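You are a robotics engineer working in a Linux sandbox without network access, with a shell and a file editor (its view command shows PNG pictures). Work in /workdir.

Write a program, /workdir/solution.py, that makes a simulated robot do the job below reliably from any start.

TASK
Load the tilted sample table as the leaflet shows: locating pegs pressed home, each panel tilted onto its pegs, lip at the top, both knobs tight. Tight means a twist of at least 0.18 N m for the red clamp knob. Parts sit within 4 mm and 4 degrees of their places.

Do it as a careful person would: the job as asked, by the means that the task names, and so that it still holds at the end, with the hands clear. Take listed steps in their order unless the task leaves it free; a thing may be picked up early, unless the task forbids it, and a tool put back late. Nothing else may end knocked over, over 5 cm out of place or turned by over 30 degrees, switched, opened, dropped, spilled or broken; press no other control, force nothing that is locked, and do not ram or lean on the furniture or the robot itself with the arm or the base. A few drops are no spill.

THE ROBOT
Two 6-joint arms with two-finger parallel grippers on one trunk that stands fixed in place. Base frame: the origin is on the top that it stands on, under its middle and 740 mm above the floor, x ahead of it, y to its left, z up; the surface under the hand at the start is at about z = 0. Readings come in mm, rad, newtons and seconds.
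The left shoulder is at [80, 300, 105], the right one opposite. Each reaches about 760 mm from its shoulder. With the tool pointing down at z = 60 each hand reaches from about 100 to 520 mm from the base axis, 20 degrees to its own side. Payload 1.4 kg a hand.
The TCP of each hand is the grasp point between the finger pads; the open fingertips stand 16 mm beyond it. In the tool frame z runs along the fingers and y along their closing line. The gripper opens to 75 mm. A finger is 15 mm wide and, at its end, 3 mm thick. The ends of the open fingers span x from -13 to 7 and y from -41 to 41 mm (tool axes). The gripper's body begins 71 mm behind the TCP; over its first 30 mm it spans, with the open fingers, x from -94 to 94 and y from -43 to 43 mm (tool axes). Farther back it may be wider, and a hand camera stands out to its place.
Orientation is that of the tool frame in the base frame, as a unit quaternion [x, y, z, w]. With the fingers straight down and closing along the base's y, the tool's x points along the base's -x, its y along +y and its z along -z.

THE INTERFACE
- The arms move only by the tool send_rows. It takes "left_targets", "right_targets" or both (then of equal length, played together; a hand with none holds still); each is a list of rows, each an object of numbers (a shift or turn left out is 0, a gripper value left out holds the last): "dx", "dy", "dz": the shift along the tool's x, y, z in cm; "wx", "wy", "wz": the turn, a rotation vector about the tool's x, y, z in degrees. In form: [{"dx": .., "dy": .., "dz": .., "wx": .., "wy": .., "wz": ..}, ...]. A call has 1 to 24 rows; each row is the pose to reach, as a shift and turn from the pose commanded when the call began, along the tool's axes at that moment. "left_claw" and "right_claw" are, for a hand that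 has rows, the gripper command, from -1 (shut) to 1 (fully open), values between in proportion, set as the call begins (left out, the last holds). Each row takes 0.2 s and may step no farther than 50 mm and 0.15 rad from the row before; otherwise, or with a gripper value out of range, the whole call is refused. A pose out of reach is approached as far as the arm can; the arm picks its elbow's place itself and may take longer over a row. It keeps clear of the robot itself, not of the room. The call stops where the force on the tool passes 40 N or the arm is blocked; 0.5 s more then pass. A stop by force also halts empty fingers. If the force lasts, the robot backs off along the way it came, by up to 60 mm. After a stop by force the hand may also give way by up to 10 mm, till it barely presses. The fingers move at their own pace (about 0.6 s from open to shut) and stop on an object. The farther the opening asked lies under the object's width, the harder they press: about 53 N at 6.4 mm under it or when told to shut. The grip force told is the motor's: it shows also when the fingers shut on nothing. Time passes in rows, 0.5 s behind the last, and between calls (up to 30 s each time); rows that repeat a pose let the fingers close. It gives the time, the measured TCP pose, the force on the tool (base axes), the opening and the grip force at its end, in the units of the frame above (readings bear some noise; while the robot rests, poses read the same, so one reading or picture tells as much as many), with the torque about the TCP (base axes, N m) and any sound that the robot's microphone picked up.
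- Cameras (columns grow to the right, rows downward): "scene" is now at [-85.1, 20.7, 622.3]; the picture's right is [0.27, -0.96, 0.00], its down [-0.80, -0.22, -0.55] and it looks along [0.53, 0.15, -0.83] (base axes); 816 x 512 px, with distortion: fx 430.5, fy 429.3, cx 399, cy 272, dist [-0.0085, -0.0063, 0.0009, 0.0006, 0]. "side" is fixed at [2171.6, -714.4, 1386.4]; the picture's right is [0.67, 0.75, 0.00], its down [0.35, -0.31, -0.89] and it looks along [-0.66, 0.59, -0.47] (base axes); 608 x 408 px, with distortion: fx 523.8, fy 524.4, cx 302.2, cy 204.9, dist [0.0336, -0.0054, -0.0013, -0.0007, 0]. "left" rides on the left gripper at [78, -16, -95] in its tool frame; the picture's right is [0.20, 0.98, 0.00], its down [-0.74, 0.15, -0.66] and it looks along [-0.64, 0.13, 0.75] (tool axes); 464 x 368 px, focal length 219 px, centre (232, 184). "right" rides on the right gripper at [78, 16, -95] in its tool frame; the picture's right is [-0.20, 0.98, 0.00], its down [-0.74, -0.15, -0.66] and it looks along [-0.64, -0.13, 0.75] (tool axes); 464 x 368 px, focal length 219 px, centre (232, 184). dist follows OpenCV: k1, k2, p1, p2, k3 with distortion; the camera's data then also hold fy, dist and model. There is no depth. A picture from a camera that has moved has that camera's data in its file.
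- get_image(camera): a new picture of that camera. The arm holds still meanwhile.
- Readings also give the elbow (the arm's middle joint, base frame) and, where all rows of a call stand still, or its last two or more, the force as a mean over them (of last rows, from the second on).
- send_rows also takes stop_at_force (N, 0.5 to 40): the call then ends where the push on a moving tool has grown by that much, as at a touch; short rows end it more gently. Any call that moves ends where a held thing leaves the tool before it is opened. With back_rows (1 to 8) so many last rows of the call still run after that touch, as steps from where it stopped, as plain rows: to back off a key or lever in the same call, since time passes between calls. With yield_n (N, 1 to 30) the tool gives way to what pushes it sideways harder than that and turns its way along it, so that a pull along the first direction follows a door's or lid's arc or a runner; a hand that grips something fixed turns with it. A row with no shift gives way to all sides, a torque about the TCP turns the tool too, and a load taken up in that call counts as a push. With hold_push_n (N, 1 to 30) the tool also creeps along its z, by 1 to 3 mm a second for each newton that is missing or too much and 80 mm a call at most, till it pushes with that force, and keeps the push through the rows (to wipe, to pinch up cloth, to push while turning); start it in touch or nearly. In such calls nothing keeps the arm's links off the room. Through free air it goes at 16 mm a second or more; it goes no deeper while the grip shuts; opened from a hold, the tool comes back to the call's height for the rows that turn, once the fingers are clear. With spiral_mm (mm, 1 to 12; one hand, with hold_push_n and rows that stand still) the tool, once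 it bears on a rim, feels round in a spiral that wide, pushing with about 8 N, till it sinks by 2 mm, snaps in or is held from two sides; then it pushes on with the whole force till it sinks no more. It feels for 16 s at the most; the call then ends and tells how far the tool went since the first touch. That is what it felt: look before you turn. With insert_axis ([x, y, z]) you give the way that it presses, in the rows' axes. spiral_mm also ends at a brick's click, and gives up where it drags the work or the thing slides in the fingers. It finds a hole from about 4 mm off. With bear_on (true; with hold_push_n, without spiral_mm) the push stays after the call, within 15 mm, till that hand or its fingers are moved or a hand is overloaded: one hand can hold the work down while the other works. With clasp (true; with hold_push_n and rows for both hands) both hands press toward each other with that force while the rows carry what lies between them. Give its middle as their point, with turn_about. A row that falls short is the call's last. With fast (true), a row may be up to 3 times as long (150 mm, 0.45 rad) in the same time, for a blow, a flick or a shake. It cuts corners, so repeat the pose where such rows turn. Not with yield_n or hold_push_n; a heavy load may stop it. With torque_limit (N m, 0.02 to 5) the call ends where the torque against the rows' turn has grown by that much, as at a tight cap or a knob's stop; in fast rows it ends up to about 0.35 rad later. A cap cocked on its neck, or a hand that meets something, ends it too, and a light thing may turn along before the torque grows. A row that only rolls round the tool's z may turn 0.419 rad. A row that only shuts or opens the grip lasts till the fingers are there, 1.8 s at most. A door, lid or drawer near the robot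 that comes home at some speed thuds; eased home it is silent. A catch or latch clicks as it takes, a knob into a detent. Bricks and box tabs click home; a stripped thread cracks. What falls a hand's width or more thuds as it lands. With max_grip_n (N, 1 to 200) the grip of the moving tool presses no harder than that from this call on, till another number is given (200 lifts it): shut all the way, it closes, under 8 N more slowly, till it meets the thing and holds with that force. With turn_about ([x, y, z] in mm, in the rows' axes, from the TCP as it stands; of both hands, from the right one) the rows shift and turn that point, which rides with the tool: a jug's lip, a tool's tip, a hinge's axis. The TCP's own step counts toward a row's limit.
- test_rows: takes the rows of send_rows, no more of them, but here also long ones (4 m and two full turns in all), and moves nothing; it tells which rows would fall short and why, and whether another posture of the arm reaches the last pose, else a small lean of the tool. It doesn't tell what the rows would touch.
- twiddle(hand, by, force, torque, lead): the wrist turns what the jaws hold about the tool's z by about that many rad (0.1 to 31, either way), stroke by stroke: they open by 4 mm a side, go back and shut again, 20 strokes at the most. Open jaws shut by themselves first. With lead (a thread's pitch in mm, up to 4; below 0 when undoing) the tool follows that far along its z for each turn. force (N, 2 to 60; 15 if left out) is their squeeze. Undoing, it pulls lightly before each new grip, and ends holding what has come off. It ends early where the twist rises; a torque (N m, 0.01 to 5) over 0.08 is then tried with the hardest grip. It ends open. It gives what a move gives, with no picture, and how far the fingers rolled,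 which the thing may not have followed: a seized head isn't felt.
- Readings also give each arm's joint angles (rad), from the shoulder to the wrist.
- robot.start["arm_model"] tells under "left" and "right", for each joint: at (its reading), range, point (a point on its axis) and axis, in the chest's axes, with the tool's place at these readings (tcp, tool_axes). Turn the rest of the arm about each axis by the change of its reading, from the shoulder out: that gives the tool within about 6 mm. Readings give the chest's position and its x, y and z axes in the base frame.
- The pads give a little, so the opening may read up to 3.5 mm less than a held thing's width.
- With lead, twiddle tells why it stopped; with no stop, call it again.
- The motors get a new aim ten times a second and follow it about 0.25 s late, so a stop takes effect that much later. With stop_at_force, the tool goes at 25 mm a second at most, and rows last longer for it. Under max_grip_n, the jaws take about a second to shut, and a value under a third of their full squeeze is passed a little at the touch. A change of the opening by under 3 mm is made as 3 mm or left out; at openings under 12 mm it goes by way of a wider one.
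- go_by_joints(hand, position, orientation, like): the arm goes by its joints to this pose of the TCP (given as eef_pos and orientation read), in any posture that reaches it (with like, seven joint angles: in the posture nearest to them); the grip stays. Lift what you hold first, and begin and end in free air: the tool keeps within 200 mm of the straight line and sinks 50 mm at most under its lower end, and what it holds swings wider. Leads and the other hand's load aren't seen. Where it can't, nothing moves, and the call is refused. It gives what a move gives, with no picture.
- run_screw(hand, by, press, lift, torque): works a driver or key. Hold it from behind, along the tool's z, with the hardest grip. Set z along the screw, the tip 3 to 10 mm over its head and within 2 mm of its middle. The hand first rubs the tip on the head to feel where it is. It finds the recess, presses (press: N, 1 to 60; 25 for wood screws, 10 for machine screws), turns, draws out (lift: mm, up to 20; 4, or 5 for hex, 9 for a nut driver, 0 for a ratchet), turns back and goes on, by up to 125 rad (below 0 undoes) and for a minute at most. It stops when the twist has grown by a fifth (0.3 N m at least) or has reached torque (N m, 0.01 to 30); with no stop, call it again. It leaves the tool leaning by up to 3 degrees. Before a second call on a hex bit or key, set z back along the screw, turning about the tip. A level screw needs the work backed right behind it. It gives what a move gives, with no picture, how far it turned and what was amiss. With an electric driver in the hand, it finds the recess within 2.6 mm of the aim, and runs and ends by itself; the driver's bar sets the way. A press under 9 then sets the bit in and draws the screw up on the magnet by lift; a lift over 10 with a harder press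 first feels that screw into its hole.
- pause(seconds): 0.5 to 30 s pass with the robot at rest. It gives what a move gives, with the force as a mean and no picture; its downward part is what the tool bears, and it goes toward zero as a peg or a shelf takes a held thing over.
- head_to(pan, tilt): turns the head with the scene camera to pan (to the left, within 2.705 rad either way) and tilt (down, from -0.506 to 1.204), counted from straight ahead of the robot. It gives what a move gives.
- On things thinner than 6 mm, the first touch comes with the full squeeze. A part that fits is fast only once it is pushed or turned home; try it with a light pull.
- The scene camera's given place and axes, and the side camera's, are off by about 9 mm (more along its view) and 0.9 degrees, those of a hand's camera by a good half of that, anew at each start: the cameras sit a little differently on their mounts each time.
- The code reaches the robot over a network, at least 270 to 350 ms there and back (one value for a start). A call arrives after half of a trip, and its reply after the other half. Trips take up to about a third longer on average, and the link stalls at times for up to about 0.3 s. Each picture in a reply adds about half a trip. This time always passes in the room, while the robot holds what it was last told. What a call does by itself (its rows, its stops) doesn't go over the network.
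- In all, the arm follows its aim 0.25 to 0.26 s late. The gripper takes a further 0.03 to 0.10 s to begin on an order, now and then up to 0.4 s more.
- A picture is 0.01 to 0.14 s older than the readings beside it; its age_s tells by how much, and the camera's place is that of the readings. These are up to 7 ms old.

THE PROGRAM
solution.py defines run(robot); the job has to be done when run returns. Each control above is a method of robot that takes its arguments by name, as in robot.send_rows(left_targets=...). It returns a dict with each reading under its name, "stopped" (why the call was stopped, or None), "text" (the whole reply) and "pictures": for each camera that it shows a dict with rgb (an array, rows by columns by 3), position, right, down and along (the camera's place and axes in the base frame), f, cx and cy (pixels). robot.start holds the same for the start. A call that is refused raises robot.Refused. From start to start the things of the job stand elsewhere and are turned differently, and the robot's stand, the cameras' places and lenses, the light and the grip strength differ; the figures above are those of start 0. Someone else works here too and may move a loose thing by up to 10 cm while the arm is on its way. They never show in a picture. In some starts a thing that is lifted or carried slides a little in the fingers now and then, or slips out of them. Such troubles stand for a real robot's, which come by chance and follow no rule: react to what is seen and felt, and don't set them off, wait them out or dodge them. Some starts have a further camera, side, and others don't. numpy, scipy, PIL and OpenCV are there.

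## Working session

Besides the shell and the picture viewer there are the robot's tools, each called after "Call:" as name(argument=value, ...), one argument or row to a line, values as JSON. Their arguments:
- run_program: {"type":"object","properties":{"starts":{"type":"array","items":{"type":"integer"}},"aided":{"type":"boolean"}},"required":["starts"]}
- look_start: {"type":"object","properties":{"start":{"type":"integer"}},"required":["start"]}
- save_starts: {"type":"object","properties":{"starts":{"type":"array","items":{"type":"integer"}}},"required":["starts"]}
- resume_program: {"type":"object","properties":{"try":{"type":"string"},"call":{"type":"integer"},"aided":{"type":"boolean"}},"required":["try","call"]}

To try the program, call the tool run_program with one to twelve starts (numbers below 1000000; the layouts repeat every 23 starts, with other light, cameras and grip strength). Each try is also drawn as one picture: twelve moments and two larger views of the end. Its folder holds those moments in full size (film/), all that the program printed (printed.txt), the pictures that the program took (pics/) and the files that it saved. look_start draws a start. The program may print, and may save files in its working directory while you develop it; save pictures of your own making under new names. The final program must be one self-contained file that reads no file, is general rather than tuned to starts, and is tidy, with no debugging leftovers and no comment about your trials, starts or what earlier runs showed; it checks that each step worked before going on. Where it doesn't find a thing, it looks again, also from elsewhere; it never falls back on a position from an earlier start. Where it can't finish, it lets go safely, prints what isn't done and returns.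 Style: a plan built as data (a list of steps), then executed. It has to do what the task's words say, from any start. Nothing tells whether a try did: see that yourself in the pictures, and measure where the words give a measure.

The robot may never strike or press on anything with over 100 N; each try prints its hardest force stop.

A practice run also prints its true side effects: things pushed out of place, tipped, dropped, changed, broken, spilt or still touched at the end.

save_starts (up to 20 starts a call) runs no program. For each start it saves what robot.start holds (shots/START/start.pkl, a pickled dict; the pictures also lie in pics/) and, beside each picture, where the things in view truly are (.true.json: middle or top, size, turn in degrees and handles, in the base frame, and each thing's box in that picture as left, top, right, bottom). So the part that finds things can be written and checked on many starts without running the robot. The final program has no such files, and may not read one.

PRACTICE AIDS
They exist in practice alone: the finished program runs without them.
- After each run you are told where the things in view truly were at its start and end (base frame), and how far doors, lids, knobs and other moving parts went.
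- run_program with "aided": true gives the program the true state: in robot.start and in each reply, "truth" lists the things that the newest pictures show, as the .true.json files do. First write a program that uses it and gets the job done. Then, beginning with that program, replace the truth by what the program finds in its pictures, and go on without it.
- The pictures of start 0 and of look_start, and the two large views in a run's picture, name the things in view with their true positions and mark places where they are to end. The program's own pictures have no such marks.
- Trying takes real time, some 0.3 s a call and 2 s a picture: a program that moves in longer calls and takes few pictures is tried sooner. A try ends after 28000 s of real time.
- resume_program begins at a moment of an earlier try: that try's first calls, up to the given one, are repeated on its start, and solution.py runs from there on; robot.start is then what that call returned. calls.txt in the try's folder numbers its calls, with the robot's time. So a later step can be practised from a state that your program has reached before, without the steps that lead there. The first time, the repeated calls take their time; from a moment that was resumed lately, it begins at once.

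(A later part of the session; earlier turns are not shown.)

```bash
cd /workdir && cat src/d_things.py src/e_cell.py
```

```text
# ---------------------------------------------------------------- the loose things
# A panel's frame lies on the middle of its sheet, with y toward the lip; the block's on the
# middle of its top. A peg's lies under its head and a knob's under its flange, with z up the axis.

PANEL = np.array([55.0, 75.0])
SHEET, LIP, REST_HEIGHT = 2.0, 20.0, 30.0
PANEL_HOLES = np.c_[tuple(grid(np.arange(-2, 3) * 16.0, np.arange(-3, 4) * 16.0, [0.0]))]
BLOCK, BLOCK_HEIGHT = np.array([78.0, 50.0]), 20.0
BLOCK_HOLES = np.c_[tuple(grid([-52.0, 0, 52], [-27.0, 27], [0.0]))]
HEAD_RADIUS, HEAD, PIN_RADIUS, PIN = 10.0, 24.0, 3.5, 14.0
CAP_RADIUS, CAP_FOOT, KNOB, FLANGE_RADIUS = 15.0, 11.0, 26.0, 20.0
LEAFLET_LEAN = 25 * DEG
PANELS = ('gold', 'black', 'silver')
HEAD_BODY = np.vstack([circle(HEAD_RADIUS), circle(HEAD_RADIUS, HEAD - 2), circle(HEAD_RADIUS - 2, HEAD)])
PIN_BODY = np.vstack([circle(PIN_RADIUS, 0, 8), circle(PIN_RADIUS, -PIN, 8)])
CAP_BODY = np.vstack([circle(CAP_RADIUS, CAP_FOOT), circle(CAP_RADIUS, KNOB - 1), circle(CAP_RADIUS - 1, KNOB)])
FLAT_DOUBT = [20, 20, 5, 0.02, 0.02, 0.2]
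BOXES = {'peg': [([-10, -10, 0], [10, 10, HEAD]), ([-4, -4, -PIN], [4, 4, 0])],
         'knob': [([-14, -14, 0], [14, 14, KNOB]), ([-19, -19, 0], [19, 19, 4])],
         'block': [([*-BLOCK, -BLOCK_HEIGHT], [*BLOCK, 0])],
         **{name: [([*-PANEL, -SHEET], [*PANEL, 0]), ([-PANEL[X], PANEL[Y] - SHEET, 0], [*PANEL, LIP])] for name in PANELS}}
BALLS = {'peg': np.vstack([balls([0, 0, 7], [0, 0, 17], 11, 2), balls([0, 0, -3], [0, 0, -11], 4, 2)]),
         'knob': np.vstack([[0, 0, 16, 16], np.c_[circle(17, 3, 10), np.full(10, 4)]]),
         'panel': np.vstack([balls([-52, y, z], [52, y, z], 3, 9)
                             for y, z in [(y, -1) for y in np.linspace(-72, 72, 11)] + [(74, 17)]])}
REST_BOX = ([-45, -55, -SHEET - REST_HEIGHT], [45, 55, -SHEET])


@dataclass(eq=False)
class Thing:
    kind: str
    pose: np.ndarray
    seen_from: float = np.inf

    def extent(self):
        return np.vstack([corners(*part) for part in BOXES[self.kind]])

    def body(self):
        return carry(self.pose, self.extent())

    def balls(self):
        own = BALLS.get(self.kind, BALLS['panel'])
        return np.c_[carry(self.pose, own[:, :3]), own[:, 3]]

    def middle(self):
        return carry(self.pose, [0, 0, {'peg': HEAD / 2, 'knob': KNOB - 8}.get(self.kind, 0)])

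    def upright(self):
        return self.pose[Z, Z] > 0.7


def contour(body, contrast=0, count=48):
    """The edges of a convex body, as a function of the eye's place."""
    def edges(eye):
        back = unit(eye - body.mean(0))
        across = unit(np.cross(back, [0.3, 0.5, 0.8]))
        rays = body - eye
        flat = rays @ np.c_[across, np.cross(back, across)] / -(rays @ back)[:, None]
        ring = cv2.convexHull(flat.astype(np.float32), returnPoints=False).ravel()
        ring = np.r_[ring, ring[0]]
        along = np.r_[0, np.cumsum(norm(np.diff(flat[ring], axis=0), axis=-1))]
        at = (np.arange(count) + 0.5) * along[-1] / count
        points = np.c_[tuple(np.interp(at, along, column) for column in body[ring].T)]
        return Edges(points, unit(np.diff(body[ring], axis=0))[np.searchsorted(along, at) - 1], np.full(count, contrast))
    return edges


def panel_outline(eye):
    (x, y), inner = PANEL, PANEL[Y] - SHEET
    top, low = (y if eye[Z] > LIP else inner), (0 if eye[Y] > -y else -SHEET)
    parts = [Edges.line([-x, -y, low], [x, -y, low], 20)]
    for side in (-1, 1):
        z = -SHEET if side * eye[X] > x else 0
        parts += [Edges.line([side * x, -y, z], [side * x, inner, z], 24), Edges.line([side * x, y, 0], [side * x, y, LIP], 4)]
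    parts.append(Edges.line([x, top, LIP], [-x, top, LIP], 20))
    foot_y, foot_z = (inner, 0) if eye[Y] < y else (y, -SHEET)
    return Edges.join(parts + [Edges.line([x, foot_y, foot_z], [-x, foot_y, foot_z], 14)])


def panel_edges(eye):
    return Edges.join([panel_outline(eye), Edges.rings(PANEL_HOLES, 4.0, 8)])


block_outline = contour(corners(*BOXES['block'][0]), 0, 100)


def block_edges(eye):
    return Edges.join([block_outline(eye), Edges.rings(BLOCK_HOLES, 4.0, 8, 1)])


def colours(view):
    """Masks of the bench and of what is dark, pale, gold or red against it."""
    bench = is_bench(view.rgb)
    sample = view.rgb[bench & (view.free > 0)]
    shade = np.median(sample, 0) if len(sample) > 500 else np.array([80.0, 125, 95])
    red, green, blue = np.moveaxis(view.rgb + 3, -1, 0)
    is_red = (red > 1.6 * green) & (red > 1.35 * blue) & (blue > 0.62 * green) & (red > 0.7 * shade[0])
    gold = (green > 1.45 * blue) & (red > 1.05 * green) & ~is_red
    plain = ~(bench | gold | is_red)
    return {'bench': bench, 'gold': gold, 'knob': is_red,
            'black': ~bench & (green < 0.75 * shade[1]) & ~is_red, 'silver': plain & (red > 1.35 * shade[0])}


def spot_slab(view, mask, free, height, half):
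    """Level poses at which a rectangle fills the mask, the best first."""
    cell, eye = 3.0, place(view.camera())
    xs, ys = (eye[axis] + np.arange(-420, 420, cell) for axis in (X, Y))
    pixels = view.project(np.dstack([*np.meshgrid(xs, ys), np.full((len(ys), len(xs)), height)]))
    shown = view.shows(pixels, free) & (view.rays(pixels)[..., Z] < 0)
    votes = (2 * view.sample(mask.astype(np.float32), pixels) - 1) * shown
    offsets = np.dstack(np.meshgrid(*[np.arange(-37, 38) * cell] * 2))
    scores, yaws = [], np.arange(0, np.pi, 5 * DEG)
    for yaw in yaws:
        beyond = (np.abs(offsets @ turn(Z, yaw)[:2, :2]) - half).max(-1)
        inside, around = beyond < -1, (beyond > 3) & (beyond < 16)
        scores.append(cv2.filter2D(votes.astype(np.float32), -1, 0.65 * inside / inside.sum() - 0.35 * around / around.sum(),
                                   borderType=cv2.BORDER_CONSTANT))
    best, which = np.max(scores, 0), np.argmax(scores, 0)
    for _ in range(3):
        row, column = np.unravel_index(best.argmax(), best.shape)
        if best[row, column] < 0.4:
            return
        yield shift(xs[column], ys[row], height) @ turn(Z, yaws[which[row, column]])
        cv2.circle(best, (int(column), int(row)), 25, -1, -1)


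def fit_panel(view, pose, free, doubt=FLAT_DOUBT):
    """Fit a panel, minding that its holes also match when taken a row off."""
    best = view.fit(panel_edges, pose, doubt, (7, 5, 3, 2), free=free)
    for _ in range(3):
        steps = circle(16, count=4) if best.share > 0.6 else circle(8, count=6)
        rivals = [view.fit(panel_edges, best.pose @ shift(*step), doubt, (5, 3, 2), free=free) for step in steps]
        rival = max(rivals, key=lambda fit: fit.support)
        if rival.support <= best.support + 2:
            break
        best = rival
    return view.fit(panel_edges, best.pose, doubt, (2, 2), free=free)


def panel_guesses(view, kind, masks, free):
    """Where a panel was last seen, then where its colour shows, on a rest or on the bench."""
    yield from (panel.pose for panel in view.arm.cell.loose(kind))
    for height in (REST_HEIGHT + SHEET, SHEET):
        for pose in spot_slab(view, masks[kind], free, height, PANEL):
            yield view.fit(panel_outline, pose @ turn(Z, np.pi * (pose[X, Y] < 0)), [20, 20, 1, 0.005, 0.005, 0.1],
                           (8, 5), free=free).pose


def find_panel(view, kind, masks, free):
    for guess in panel_guesses(view, kind, masks, free):
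        fit = fit_panel(view, guess, free)
        turned = view.fit(panel_edges, fit.pose @ turn(Z, np.pi), FLAT_DOUBT, (2, 2), free=free)
        fit = turned if turned.support > fit.support + 8 else fit
        if fit.agreeing > 140 and fit.share > 0.65 and abs(fit.pose[Z, 3] - guess[Z, 3]) < 14:
            return [Thing(kind, fit.pose)]
    return []


def blotches(view, block, free):
    """The share of a block's top, away from its holes and what may stand in them, that is not of one colour."""
    top = view.silhouette(carry(block, corners([-70, -42, 0], [70, 42, 0]))) & free
    for hole in BLOCK_HOLES:
        top &= 1 - view.silhouette(carry(block, HEAD_BODY + hole), 3)
    if top.sum() < 200:
        return 1.0
    plain = np.median(view.rgb[top > 0], 0)
    return np.mean(norm(view.rgb[top > 0] - plain, axis=-1) > 0.35 * norm(plain))


def find_block(view, masks, free):
    for pose in spot_slab(view, masks['black'], free, BLOCK_HEIGHT, BLOCK):
        rough = view.fit(block_outline, pose, [20, 20, 2, 0.01, 0.01, 0.2], (8, 5, 3), free=free)
        fit = view.fit(block_edges, rough.pose, FLAT_DOUBT, (4, 3, 2, 2), free=free)
        if fit.agreeing > 50 and fit.share > 0.55 and blotches(view, fit.pose, free) < 0.05:
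            return [Thing('block', fit.pose)]
    return []


def round_blobs(view, mask, free, height, radius):
    """The middles of the patches of a mask that are as thick as a round thing on the bench would be."""
    mask = cv2.morphologyEx(mask.astype(np.uint8), cv2.MORPH_CLOSE, np.ones((3, 3))) & free
    depth = cv2.GaussianBlur(cv2.distanceTransform(mask, cv2.DIST_L2, 5), (0, 0), 1.5)
    rows, columns = np.nonzero((depth > 2.5) & (depth == cv2.dilate(depth, np.ones((7, 7)))))
    found = []
    for pixel in sorted(zip(columns, rows), key=lambda pixel: -depth[pixel[::-1]]):
        point = view.on_level(pixel, height)
        distance = carry(inv(view.camera()), point)[Z]
        size = (depth[pixel[::-1]] + 1) * distance / view.focal / radius
        if distance < 480 and 0.6 < size < 1.6 and all(norm(point - other) > 1.7 * radius for _, other in found):
            found.append((np.array(pixel, float), point))
    return found


def overlap(view, body, mask, free):
    """How well a body's silhouette fits a mask: 1 where it is filled and nothing lies around it."""
    inside, around = view.silhouette(body), view.silhouette(body, 4)
    around = (around - inside) & free
    return (mask[(inside & free) > 0].sum() / max(inside.sum(), 1)
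            - mask[around > 0].sum() / max(around.sum(), 1))


def stands_out(view, body, ground, free):
    """Whether most of what lies around a body is ground."""
    around = (view.silhouette(body, 12) - view.silhouette(body, 4)) & free
    return ground[around > 0].sum() > 0.5 * around.sum()


def find_knobs(view, masks, free):
    redness = view.rgb[..., 0] - view.rgb[..., 1]
    knobs = []
    for _, point in round_blobs(view, masks['knob'], free, KNOB - 8, CAP_RADIUS):
        fit = view.fit(contour(CAP_BODY, -1), shift(*point[:2]), [20, 20, 2, 1e-3, 1e-3, 1e-3], image=redness, free=free)
        cap = carry(fit.pose, np.vstack([CAP_BODY, circle(FLANGE_RADIUS)]))
        if (fit.agreeing > 26 and overlap(view, carry(fit.pose, CAP_BODY), masks['knob'], free) > 0.55
                and stands_out(view, cap, masks['bench'] | masks['black'], free)):
            knobs.append(Thing('knob', fit.pose))
    return knobs


def lying(point, heading):
    """A peg on its side, with the middle of its head at a point and the head toward a heading."""
    return shift(*point) @ turn(Z, heading) @ turn(Y, np.pi / 2) @ shift(z=-HEAD / 2)


def fit_lying_peg(view, point, masks, free):
    """Fit a lying peg's head at all headings, then tell by the pin which way round it lies."""
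    def fit_from(pose):
        return view.fit(contour(HEAD_BODY, -1), pose, [2, 20, 20, 0.3, 1e-3, 1e-3], image=view.rgb[..., 0], free=free)

    def best_of(poses):
        return max(map(fit_from, poses), key=lambda fit: fit.support)

    rough = best_of(lying(point, heading) for heading in np.arange(0, np.pi, 20 * DEG)).pose
    fits = [best_of(pose @ shift(z=[0, -5, 5])) for pose in (rough, rough @ shift(z=HEAD) @ turn(X, np.pi))]
    return max(fits, key=lambda fit: pin_evidence(view, fit.pose, masks) + 0.5 * fit.share)


def find_pegs(view, masks, free, block):
    pale, pegs = masks['silver'], []
    holes = [] if block is None else carry(block.pose, BLOCK_HOLES)
    for pixel, point in round_blobs(view, pale, free, HEAD_RADIUS, HEAD_RADIUS):
        raised = view.on_level(pixel, BLOCK_HEIGHT + HEAD / 2)
        if any(norm((raised - hole)[:2]) < 16 for hole in holes):
            fit = view.fit(contour(HEAD_BODY, -1), shift(*raised[:2], BLOCK_HEIGHT), [20, 20, 2, 1e-3, 1e-3, 1e-3],
                           image=view.rgb[..., 0], free=free)
        else:
            fit = fit_lying_peg(view, point, masks, free)
        peg = Thing('peg', fit.pose)
        head = carry(fit.pose, HEAD_BODY)
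        if (fit.agreeing > 28 and overlap(view, head, pale, free) > 0.45
                and stands_out(view, head, masks['black'] | masks['bench'] if peg.upright() else masks['bench'], free)
                and all(norm(peg.middle() - other.middle()) > 15 for other in pegs)):
            pegs.append(peg)
    return pegs


def pin_evidence(view, pose, masks):
    """The share of the pin's place that differs from the bench, where the head does not hide it."""
    shown = view.silhouette(carry(pose, PIN_BODY)) & (1 - view.silhouette(carry(pose, HEAD_BODY), 1))
    around = view.silhouette(carry(pose, PIN_BODY), 5) & (1 - view.silhouette(carry(pose, HEAD_BODY), 2)) & (1 - shown)
    if not shown.any() or not around.any():
        return 0.3
    difference = norm(view.rgb[shown > 0] - np.median(view.rgb[around > 0], 0), axis=-1)
    return (np.clip(difference / 50, 0, 1).sum() + 0.3 * 6) / (shown.sum() + 6)


def find_leaflet(view, free):
    """How far ahead the foot of the leaflet's board lies, where the view shows it."""
    xs, ys = np.arange(480, 760, 4.0), np.arange(240, 600, 6.0)
    pixels = view.project(np.dstack([*np.meshgrid(xs, ys), np.zeros((len(ys), len(xs)))]))
    masks, shown = colours(view), view.shows(pixels, free)
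    pale, bench = (((view.sample(masks[name].astype(np.float32), pixels) > 0.5) & shown) for name in ('silver', 'bench'))
    edge = pale[:, 3:-1] & pale[:, 4:] & bench[:, :-4]
    feet = xs[2 + edge.argmax(1)[edge.any(1)]]
    if len(feet) >= 8 and norm(place(view.camera())[:2] - [np.median(feet), 420]) < 350:
        return float(np.percentile(feet, 10))


def uncovered(view, but=None):
    """The part of a view that the fixtures do not fill."""
    free = view.free.copy()
    for name, (inward, half) in view.arm.cell.fixtures():
        if name != but:
            free &= 1 - view.silhouette(carry(inv(inward), corners(-half, half)), 3)
    return free


def find_things(view, free):
    """All that lies on the bench in the free part of a view."""
    cell, masks = view.arm.cell, colours(view)
    found = [thing for kind in PANELS if kind not in cell.loaded for thing in find_panel(view, kind, masks, free)]
    rest = free.copy()
    for thing in found:
        rest &= 1 - view.silhouette(thing.body(), 2)
    found += find_block(view, masks, rest & (1 - cv2.dilate(masks['silver'].astype(np.uint8), np.ones((3, 3)))))
    knobs = find_knobs(view, masks, rest)
    for knob in knobs:
        rest &= 1 - view.silhouette(carry(knob.pose, np.vstack([CAP_BODY, circle(FLANGE_RADIUS, 2)])), 1)
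    block = next((thing for thing in found + cell.things if thing.kind == 'block'), None)
    return found + knobs + find_pegs(view, masks, rest, block)


# ---------------------------------------------------------------- the work cell

class Cell:
    """The robot and all that it knows of its bench."""

    def __init__(self, robot):
        self.robot, self.reading = robot, robot.start
        self.chance = np.random.default_rng(0)
        self.left, self.right = self.arms = [Arm(self, hand) for hand in ('left', 'right')]
        self.table_place = None    # x, y and yaw
        self.leaflet_front = None
        self.things = []           # what lies loose on the bench
        self.rests = {}            # the pose of each panel where it lay on its rest
        self.loaded = {}           # what is on the table, with its pose there
        self.lost_at = (300, 0)    # where a thing last went missing

    def call(self, control, **arguments):
        self.reading = getattr(self.robot, control)(**arguments)
        return self.reading

    def other(self, arm):
        return self.right if arm is self.left else self.left

    def table(self):
        return table_pose(*self.table_place)

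    def fixtures(self):
        yield 'mast', box(np.eye(4), [-170, -62, 0], [2, 62, 800])
        for arm in self.arms:
            yield arm.hand, box(shift(*foot(arm.hand)), [-50, -50, 0], [50, 50, 110])
        if self.table_place is not None:
            yield 'table', box(self.table(), [*PLATE[0], -12], [*PLATE[1], 6])
            level = self.table() @ turn(X, -TILT)
            for side in (-1, 1):
                yield 'table', box(level, [side * 169 - 26, -12, -ROW_HEIGHT], [side * 169 + 26, 150, 8 - ROW_HEIGHT])
                yield 'table', box(self.table(), [side * 169 - 10, 0, -60], [side * 169 + 10, 150, 0])
        if self.leaflet_front is not None:
            yield 'leaflet', box(shift(self.leaflet_front) @ turn(Y, LEAFLET_LEAN), [0, 190, 0], [100, 820, 300])
        for name, thing in self.loaded.items():
            for part in BOXES[thing.kind]:
                yield name, box(self.table() @ thing.pose, *part)

    def obstacles(self):
        yield from self.fixtures()
        yield 'foot', box(np.eye(4), [-43, -43, 0], [43, 43, 61])
        for arm in self.arms:
            yield 'foot', box(shift(*foot(arm.hand)), [-60, -121, 0], [60, 121, 14])
        for pose in self.rests.values():
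            yield 'rest', box(pose, *REST_BOX)
        for thing in self.things:
            for part in BOXES[thing.kind]:
                yield thing, box(thing.pose, *part)

    def loose(self, kind):
        return [thing for thing in self.things if thing.kind == kind]


def park(arm):
    """Bring an arm up and aside, out of the other's way."""
    posture = np.array([-0.7, -0.55, 1.75, 1.15, np.pi / 2, 0])
    if np.abs(arm.joints() - posture).max() > 0.1:
        arm.go(posture)


def sight_table(cell, view, reaches):
    """Find the table in a view, seeking ever farther from its supposed place, and learn from it where it shows well."""
    for reach in reaches:
        guess = cell.table() if reach is None else spot_table(view, cell.table(), np.array(reach))
        fit = view.fit(table_edges, guess, [30] * 3 + [0.1] * 3, (8, 6, 4, 3, 2, 2))
        if fit.agreeing >= 70 and fit.share >= 0.7:
            view.arm.sightings.append(Sighting.of(view, fit))
            calibrate(cell)
            return


TABLE_VIEWS = [  # distance, bearing and dip of the line of sight, roll of the wrist, place in the picture
    (330, 0, 50, None, (0, 0)), (240, -25, 55, -80, (0.1, 0)), (200, 10, 35, -30, (-0.2, 0)),
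    (270, -35, 30, 0, (0.3, -0.1)), (210, 0, 65, 30, (0, 0)), (250, 10, 45, 85, (0, -0.1)),
    (190, -30, 40, 60, (0, 0.1)), (300, -10, 55, 10, (-0.2, 0))]


def line_of_sight(bearing, dip):
    return np.array([np.cos(bearing) * np.cos(dip), np.sin(bearing) * np.cos(dip), -np.sin(dip)])


def study_table(cell, hand):
    """Look at the table from many sides, to learn its place and the arm's errors."""
    arm = getattr(cell, hand)
    park(cell.other(arm))
    if not any(each.sightings for each in cell.arms):
        cell.table_place = np.array([350.0, 100, 0])
        arm.go(viewpoint(arm, carry(cell.table(), table_marks() * [1.5, 1, 1]), 420, line_of_sight(0, 50 * DEG)))
        sight_table(cell, View(arm), [(170, 70)])
    for distance, bearing, dip, roll, aside in TABLE_VIEWS:
        marks = table_marks()
        marks = marks[SIDE[hand] * marks[:, X] > 130 - 1.1 * distance]
        toward = line_of_sight(-SIDE[hand] * bearing * DEG, dip * DEG)
        arm.go(viewpoint(arm, carry(cell.table(), marks), distance, toward, roll and roll * DEG, aside))
        sight_table(cell, View(arm), [None, (20, 20), (50, 50)] if len(arm.sightings) > 2 else [(50, 50), (170, 70)])
    misfits = calibrate(cell, afresh=True)[arm] if arm.sightings else np.array([])
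    print('misfits', misfits.round(1), cell.table_place)
    if (misfits < 4).sum() < 6:
        raise Setback(f'the views of the {hand} camera do not agree')


def look(arm):
    """Take a picture, bring what is known of the loose things up to date and give those seen."""
    cell, view = arm.cell, View(arm)
    cell.leaflet_front = find_leaflet(view, uncovered(view, 'leaflet')) or cell.leaflet_front
    free = uncovered(view)
    found = find_things(view, free)
    eye, seen = place(view.camera()), []
    for new in found:
        new.seen_from = norm(new.middle() - eye)
        same = [old for old in cell.loose(new.kind) if old not in seen and
                (new.kind not in ('peg', 'knob') or norm(old.middle() - new.middle()) < 18)]
        old = min(same, key=lambda old: norm(old.middle() - new.middle()), default=None)
        if old is None:
            cell.things.append(new)
        elif new.seen_from < max(old.seen_from, 260) or norm(old.middle() - new.middle()) > 12:
            old.pose, old.seen_from = new.pose, new.seen_from
        seen.append(old or new)
        if new.kind in PANELS and new.pose[Z, 3] > REST_HEIGHT / 2:
            cell.rests[new.kind] = seen[-1].pose
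    pale, bench = colours(view)['silver'], is_bench(view.rgb)
    for old in cell.things[:]:
        pixel = view.project(old.middle())
        if old not in seen and norm(old.middle() - eye) < 400 and view.shows(pixel, free):
            column, row = pixel.astype(int)
            patch = (~pale if old.kind == 'peg' else bench)[row - 3:row + 4, column - 3:column + 4]
            if patch.mean() > 0.7:
                cell.things.remove(old)
                cell.lost_at = old.middle()[:2]
    return seen


def look_at(arm, point, distance=290, swing=0.0):
    """Look down at a point on the bench."""
    park(arm.cell.other(arm))
    bearing = np.arctan2(*(point - foot(arm.hand))[1::-1]) + swing
    arm.go(viewpoint(arm, point, distance, line_of_sight(bearing, 66 * DEG)), FULL_OPENING)
    return look(arm)


SURVEY = {'left': [(200, 200), (220, 380), (140, 470), (430, 450), (520, 400)],
          'right': [(130, -90), (280, -20), (280, -220), (230, -400), (430, -400), (450, -190), (580, -150), (600, -370)]}


def survey(cell, hand):
    """Look over an arm's side of the bench."""
    for x, y in SURVEY[hand]:
        look_at(getattr(cell, hand), np.array([x, y, 15.0]))


STOCK = {'block': 1, 'peg': 6, 'knob': 2, **dict.fromkeys(PANELS, 1)}


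def missing(cell, kinds=STOCK):
    """The kinds of which fewer are accounted for than the job has."""
    known = cell.things + list(cell.loaded.values()) + [arm.held for arm in cell.arms if arm.held]
    return [kind for kind in kinds if sum(thing.kind == kind for thing in known) < STOCK[kind]]


def search(cell, found, looks=None):
    """Look over the bench, outward from where a thing went missing and from two sides, till found() holds."""
    spots = np.c_[tuple(grid(np.arange(130, 700, 130.0), np.arange(-520, 600, 130.0)))]
    spots = np.vstack([cell.lost_at, spots[np.argsort(norm(spots - cell.lost_at, axis=-1))]])
    for (swing, distance), (x, y) in itertools.product(((0.5, 290), (-0.8, 240)), spots[:looks]):
        if found():
            return
        try:
            look_at(cell.left if y > 60 else cell.right, np.array([x, y, 15.0]), distance, swing)
        except Setback:
            continue


def take_stock(cell):
    """Search on for whatever the survey has not shown."""
    search(cell, lambda: not missing(cell))


def fetchable(cell, kind):
    """The loose things of a kind, after a search for any that has gone missing."""
    search(cell, lambda: not missing(cell, [kind]), 4)
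    search(cell, lambda: cell.loose(kind))
    if not cell.loose(kind):
        raise Setback(f'no {kind} is to be found')
    return cell.loose(kind)
```

```bash
cd /workdir && cat src/f_hands.py
```

```text
# ---------------------------------------------------------------- taking and holding

SNUG = 8.0    # how much nearer than the rest of the arm the fingers may come to a thing
AROUND = np.arange(0, 360, 10) * DEG


def rate(arm, ways, cost=0.0, ignore=(), gap=7.0, thorough=False, **outfit):
    """The cost of each way, a row of tool poses: infinite where it is out of reach or not free."""
    joints = arm.solve(ways)
    room = arm.leeway(joints).min(-1)
    body = body_balls(arm.hand)
    height = (ways[..., Z, :3] @ body[:, :3].T + ways[..., Z, 3:] - body[:, 3]).min((1, 2))
    cost = np.where((room > 0.035) & (height > gap), cost + 0.08 / np.maximum(room, 0.035), np.inf)
    cost = cost + 0.1 * np.nan_to_num(norm((joints[:, 0] - arm.joints()) * JOINT_COST, axis=-1))
    order, rated = np.argsort(cost)[:min(np.isfinite(cost).sum(), 900)], np.full(len(cost), np.inf)
    for start in range(0, len(order), 30):
        batch = order[start:start + 30]
        if cost[batch[0]] > rated.min() and not thorough:
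            break
        gaps = arm.clearance(joints[batch].reshape(-1, 6), ignore, snug=SNUG, **outfit).reshape(len(batch), -1).min(-1)
        rated[batch] = np.where(gaps >= gap, cost[batch] + 0.015 * np.maximum(18 - gaps, 0) ** 2, np.inf)
    return rated


def cheapest(costs, trouble):
    if not len(costs) or np.isinf(np.min(costs)):
        raise Setback(trouble)
    return int(np.argmin(costs))


def likeness(poses, pose):
    """How like a pose each of several is, from 0 to 1."""
    apart = norm(place(poses - pose), axis=-1) / 30, norm(poses[:, :3, :3] - pose[:3, :3], axis=(1, 2)) / 0.7
    return 1 / (1 + norm(apart, axis=0) ** 4)


def through(tools, *exits):
    """The ways that lead along the fingers into the tool poses, and out by the exits."""
    return np.stack([tools @ shift(z=-55), tools @ shift(z=-20), tools, *exits], 1)


@dataclass
class Grasp:
    """Ways to take a thing, as tool poses in the thing's frame, and what each costs."""
    ways: np.ndarray
    cost: np.ndarray
    opening: float
    width: float
    square: np.ndarray = None    # the tool poses once the thing hangs in the fingers
    gap: float = 7.0

    def rate(self, arm, thing, *ignore):
        ways = thing.pose @ self.ways
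        shunned = sum(3 * likeness(ways[:, 2], pose) for pose in arm.mishaps)
        return rate(arm, ways, self.cost + shunned, [thing, *ignore], self.gap, opening=self.opening)

    def best(self, arm, thing):
        return cheapest(self.rate(arm, thing), f'the {arm.hand} hand cannot get at the {thing.kind}')

    def way(self, arm, thing):
        return thing.pose @ self.ways[self.best(arm, thing)]


def from_above(height, depth, leans, opening, width, wanted=0.0):
    """Grasps of a round thing from its top, the TCP short of a height on its axis by depth."""
    yaw, lean = grid(AROUND, np.array(leans) * DEG)
    tools = shift(z=height) @ pointing(yaw, lean) @ shift(z=-depth)
    return Grasp(through(tools, shift(z=35) @ tools), 3 * np.abs(lean - wanted * DEG), opening, width)


def from_the_side(heights, yaws, leans, slants, opening, width):
    """Grasps of a lying peg across its axis, at heights along that."""
    height, yaw, lean, slant = grid(heights, *(np.array(angles) * DEG for angles in (yaws, leans, slants)))
    tools = turn(X, slant) @ pointing(yaw, lean) @ shift(z=-9)
    ways = shift(z=height)[:, None] @ turn(Y, -np.pi / 2) @ through(tools, shift(z=35) @ tools)
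    return Grasp(ways, 2 * np.abs(lean) + 3 * np.abs(slant) + np.abs(height - np.mean(heights)) / 10, opening, width)


PEG_BY_HEAD = from_above(16, 9, [0], 40, 2 * HEAD_RADIUS)
PEG_TO_LAY = from_above(14, 8, range(-35, 36, 5), 40, 2 * HEAD_RADIUS, wanted=-35)
PEG_BY_SIDE = from_the_side([12], [0, 180], range(-30, 46, 15), range(-24, 25, 8), 32, 2 * HEAD_RADIUS)
PEG_IN_A_CORNER = replace(from_the_side([6, 12, 18], [0, 180], range(-40, 51, 10), range(-32, 33, 8), 27, 2 * HEAD_RADIUS), gap=2)
PEG_BY_PIN = from_the_side([-9.5], [180], [0], [0], 26, 2 * PIN_RADIUS)
KNOB_BY_CAP = from_above(KNOB - 9, 8, [0], 52, 2 * CAP_RADIUS + 1.5)
KNOB_TO_MOVE = from_above(KNOB - 8, 8, range(0, 51, 5), 52, 2 * CAP_RADIUS + 1.5)


def by_the_lip():
    """Grasps of a panel's lip. Where the fingers come askew, the panel swings square as it is lifted."""
    along, lean, flip, skew = grid([-32, -16, 0, 16, 32], np.arange(-30, 46, 15) * DEG, [0, np.pi], np.arange(0, 46, 5) * DEG)
    low = 4.5 + 6 * np.abs(np.sin(lean)) + 7 * np.sin(skew)
    tips = shift(along, PANEL[Y] - SHEET / 2, low)
    back = pointing(flip, lean) @ shift(z=-FINGERTIP)
    askew = shift(0, (LIP - low) / 2 * np.sin(skew) * np.cos(skew), (LIP - low) / 2 * np.sin(skew) ** 2) @ turn(X, skew)
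    tools, square, pivot = tips @ askew @ back, tips @ back, shift(0, REST_BOX[0][Y], -SHEET)
    swung = [shift(*(place(pivot @ turn(X, share * skew) @ inv(pivot) @ square) - place(tools)).T) @ tools for share in (0.5, 1)]
    cost = 6 * skew + 1.5 * np.abs(lean) + np.abs(along) / 40
    return Grasp(through(tools, *swung, shift(z=20) @ swung[1] @ shift(z=-25)), cost, 24, SHEET, square)


PANEL_BY_LIP = by_the_lip()


def close_in(arm, way, opening):
    """Go the last stretch of a way, which brings the open fingers around a thing."""
    arm.must(arm.line(way[1], opening))
    arm.settle(way[1], depth=0.3)
    arm.must(arm.line(way[2], pace=0.3))
    if arm.settle(way[2], depth=0.6) > 6:
        arm.line(way[0])
        raise Setback('the fingers were held up on their way in')


def seize(arm, thing, width):
    """Shut the fingers on a round thing, which they bring square and into their middle."""
    opening = arm.width()
    if abs(arm.grip(0) - width + 1.2) > 3:
        arm.mishaps.append(arm.pose())
        arm.grip(opening)
        arm.line(arm.pose() @ shift(z=-45))
        raise Setback(f'the fingers missed the {thing.kind}')
    arm.cell.things.remove(thing)
    pose = inv(arm.pose()) @ thing.pose
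    thing.pose = shift(pose[X, 3], 0, pose[Z, 3]) @ turn(Y, np.arctan2(pose[X, Z], pose[Z, Z]))
    arm.held, arm.held_width = thing, arm.width()


def approach(arm, thing, grasp):
    """Bring the open fingers around a loose thing, after a look from close by; gives the chosen way's number and poses."""
    park(arm.cell.other(arm))
    way = grasp.way(arm, thing)
    try:
        for _ in range(3):
            arm.go(way[0], FULL_OPENING)
            if thing not in look(arm):
                raise Setback(f'the {thing.kind} is not where it was seen')
            best = grasp.best(arm, thing)
            way = thing.pose @ grasp.ways[best]
            off = to_vector(inv(arm.pose()) @ way[0])
            if norm(off[:3]) < 12 and norm(off[3:]) < 0.3:
                close_in(arm, way, grasp.opening)
                return best, way
        raise Setback(f'the {thing.kind} does not keep still')
    except Setback:
        arm.mishaps.append(way[2])
        raise


def take(arm, thing, grasp):
    _, way = approach(arm, thing, grasp)
    seize(arm, thing, grasp.width)
    arm.line(way[3])
    check_hold(arm)


def take_panel(arm, panel, grasp):
    """Pinch a panel's lip and lift that end till the panel hangs square in the fingers."""
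    best, way = approach(arm, panel, grasp)
    print('lip', list(map(int, np.unravel_index(best, (5, 6, 2, 10)))), to_vector(inv(way[2]) @ arm.pose())[:3], end=' ')
    print('w', arm.grip(0, 15), end=' ')
    arm.cell.things.remove(panel)
    for pose in way[3:5] if norm(place(way[4] - way[2])) > 1 else []:
        arm.line(pose, pace=0.3)
        print(arm.width(), end=' ')
    panel.pose = inv(grasp.square[best])
    arm.held, arm.held_width = panel, arm.grip(0)
    arm.line(way[5])
    print(arm.held_width, arm.width())
    check_hold(arm)


def check_hold(arm, view=None):
    """Make sure that what was held is still there: by the fingers' width or, for a thin sheet, by sight."""
    if arm.width() < arm.held_width - 1.5 or arm.held.kind in PANELS and not refit_held(arm, view or View(arm)):
        kind, arm.held, arm.cell.lost_at = arm.held.kind, None, place(arm.pose())[:2]
        raise Setback(f'the {kind} slipped from the {arm.hand} hand')


def let_go(arm, opening, back=45):
    """Open the fingers and draw them back; gives the thing, with its pose in the base frame."""
    thing, arm.held = arm.held, None
    thing.pose = arm.pose() @ thing.pose
    arm.grip(opening)
    arm.line(arm.pose() @ shift(z=-back))
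    return thing


def resting_poses(thing):
    """Poses in which a held thing may be let go on the bench, those it then takes, and their cost."""
    xs, ys = np.arange(130, 400, 35.0), np.arange(-420, 430, 35.0)
    if thing.kind != 'peg':
        x, y, yaw = grid(xs, ys, AROUND[::3])
        return (shift(x, y, SHEET * (thing.kind in PANELS)) @ turn(Z, yaw),) * 2 + (0 * x,)
    x, y, yaw, slope, spin = grid(xs, ys, AROUND[::3], np.array([0, 10, 20, 30, 43]) * DEG, [0, np.pi])
    height = np.maximum(HEAD_RADIUS * np.cos(slope), PIN * np.sin(slope) + PIN_RADIUS * np.cos(slope))
    flat = shift(x, y, HEAD_RADIUS) @ turn(Z, yaw) @ turn(Y, np.pi / 2)
    return shift(z=height - HEAD_RADIUS) @ flat @ turn(Y, -slope) @ turn(Z, spin), flat, 5 * slope


def put_down(arm, taker=None, grasp=None):
    """Lay a held thing on a free spot of the bench, one at which the taker has a grasp of it."""
    cell, thing = arm.cell, arm.held
    park(cell.other(arm))
    poses, after, cost = resting_poses(thing)
    outline = carry(after, thing.extent())
    room = np.min([box_distance(obstacle, outline).min(-1) for _, obstacle in cell.obstacles()], 0)
    cost = np.where(room > 25, cost + 20 / np.clip(room, 25, 70) + norm(place(poses) - place(arm.pose()), axis=-1) / 400, np.inf)
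    ways = shift(z=[45, 12, 0.5]) @ (poses @ inv(thing.pose))[:, None]
    if taker:
        handy = grasp.ways[np.argsort(grasp.cost, kind='stable')[:min(36, np.isfinite(grasp.cost).sum()):6]]
        ease = np.max([taker.leeway(taker.solve(after[:, None] @ way)).min(-1) for way in handy], 0)
        cost = np.where(ease > 0.15, cost + 0.1 / np.maximum(ease, 0.15), np.inf)
    cost = rate(arm, ways, cost, gap=5, thorough=bool(taker), opening=arm.width() + 14)
    if taker:
        cost = np.min([rate(taker, after[:, None] @ way, cost, [arm], 8, opening=grasp.opening + 16, bare=True)
                       for way in handy], 0)
    way = ways[cheapest(cost, f'no free spot for the {thing.kind}')]
    arm.go(way[0])
    check_hold(arm)
    arm.line(way[1])
    arm.line(way[2], pace=0.3)
    cell.things.append(thing)
    let_go(arm, arm.width() + 16, 50)
    if thing.kind == 'peg':
        thing.pose = lying(thing.middle() * [1, 1, 0] + [0, 0, HEAD_RADIUS], np.arctan2(*thing.pose[1::-1, Z]))
    thing.seen_from = np.inf
    arm.grip(FULL_OPENING)
    look(arm)
    print('put', thing.kind, thing.middle().round())


SLIPS = [shift(x, 0, z + 9) @ turn(Y, angle * DEG) @ shift(z=-9)
         for x, z, angle in itertools.product((0, -5, 5), (0, 4, 8), (0, -7, 7, -14, 14, -23, 23, -33, 33, -45, 45))]


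def refit_held(arm, view):
    """Measure anew how a thing sits in the fingers; tells whether it shows there."""
    tool, thing, image = view.tool(), arm.held, view.rgb
    if thing.kind in PANELS:
        edges, doubt = panel_edges, [8, 4, 4, 0.04, 0.08, 0.02]
    else:
        edges, doubt = contour(HEAD_BODY), [2, 0.5, 2, 1e-3, 0.03, 1e-3]
    if thing.kind == 'knob':
        edges, image = contour(CAP_BODY, -1), 2 * (image[..., 0] - image[..., 1])

    def fit_from(slip):
        return view.fit(edges, tool @ slip @ thing.pose, doubt, (7, 5, 3, 2, 2), image)

    def merit(fit):
        return fit.support * fit.share

    fit = fit_from(np.eye(4))
    if fit.share < 0.66:
        slid = max(map(fit_from, SLIPS), key=merit)
        print('SLIP?', round(merit(slid) / max(merit(fit), 0.1), 2), end=' ')
        fit = slid if merit(slid) > (1.15 if thing.kind in PANELS else 2) * merit(fit) else fit
    print('held', fit.agreeing, round(fit.share, 2), (to_vector(inv(tool @ thing.pose) @ fit.pose) * [1, 1, 1, 57, 57, 57]).round(1), end=' ')
    if fit.share > 0.5:
        thing.pose = inv(tool) @ fit.pose
    view.hide(thing, tool)
    return fit.share > 0.5


PEG_FROM_HAND = Grasp(through(shift(z=16) @ pointing(np.array([0.5, -0.5]) * np.pi, 0) @ shift(z=-9)), np.zeros(2),
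                      44, 2 * HEAD_RADIUS)


def hold_out(giver):
    """Hold a peg where the other hand can get at its head."""
    peg, taker = giver.held, giver.cell.other(giver)
    x, y, z, yaw, pitch, roll = grid([150, 200, 250], [-60, 0, 60], [60, 100, 140], AROUND[::2],
                                     np.arange(0, 91, 15) * DEG, AROUND[::2])
    tools = shift(x, y, z) @ pointing(yaw, pitch, roll)
    tools = tools[giver.leeway(giver.solve(tools)) > 0.25]
    for _ in range(3):
        planned = peg.pose
        cost = np.min([rate(taker, tools[:, None] @ planned @ way, tools[:, Z, 3] / 100, [giver], 20, True)
                       for way in PEG_FROM_HAND.ways], 0)
        giver.go(tools[cheapest(rate(giver, tools[:, None], cost, gap=25), 'no room to hand the peg over')])
        check_hold(giver)
        refit_held(giver, View(giver))
        if norm(peg.pose[:3, Z] - planned[:3, Z]) < 0.2:
            return


def hand_over(giver):
    """Pass a peg, held by its pin, to the other hand, which takes it by the head."""
    cell, peg, grasp = giver.cell, giver.held, PEG_FROM_HAND
    taker = cell.other(giver)
    hold_out(giver)
    in_hand, giver.held = peg.pose, None
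    peg.pose = giver.pose() @ in_hand
    cell.things.append(peg)
    try:
        taker.go(grasp.way(taker, peg)[0], FULL_OPENING)
        fit = View(taker).fit(contour(HEAD_BODY), peg.pose, [3, 3, 3, 1e-3, 1e-3, 1e-3], (8, 6, 4, 3, 2))
        print('handover', fit.agreeing, round(fit.share, 2), to_vector(inv(peg.pose) @ fit.pose)[:3])
        if fit.share < 0.6:
            raise Setback('the peg does not show in the other hand')
        peg.pose = fit.pose
        close_in(taker, grasp.way(taker, peg), grasp.opening)
        seize(taker, peg, grasp.width)
    except Setback:
        cell.things.remove(peg)
        peg.pose, giver.held = in_hand, peg
        raise
    giver.grip(40)
    taker.line(taker.pose() @ shift(z=-45))
    check_hold(taker)
```

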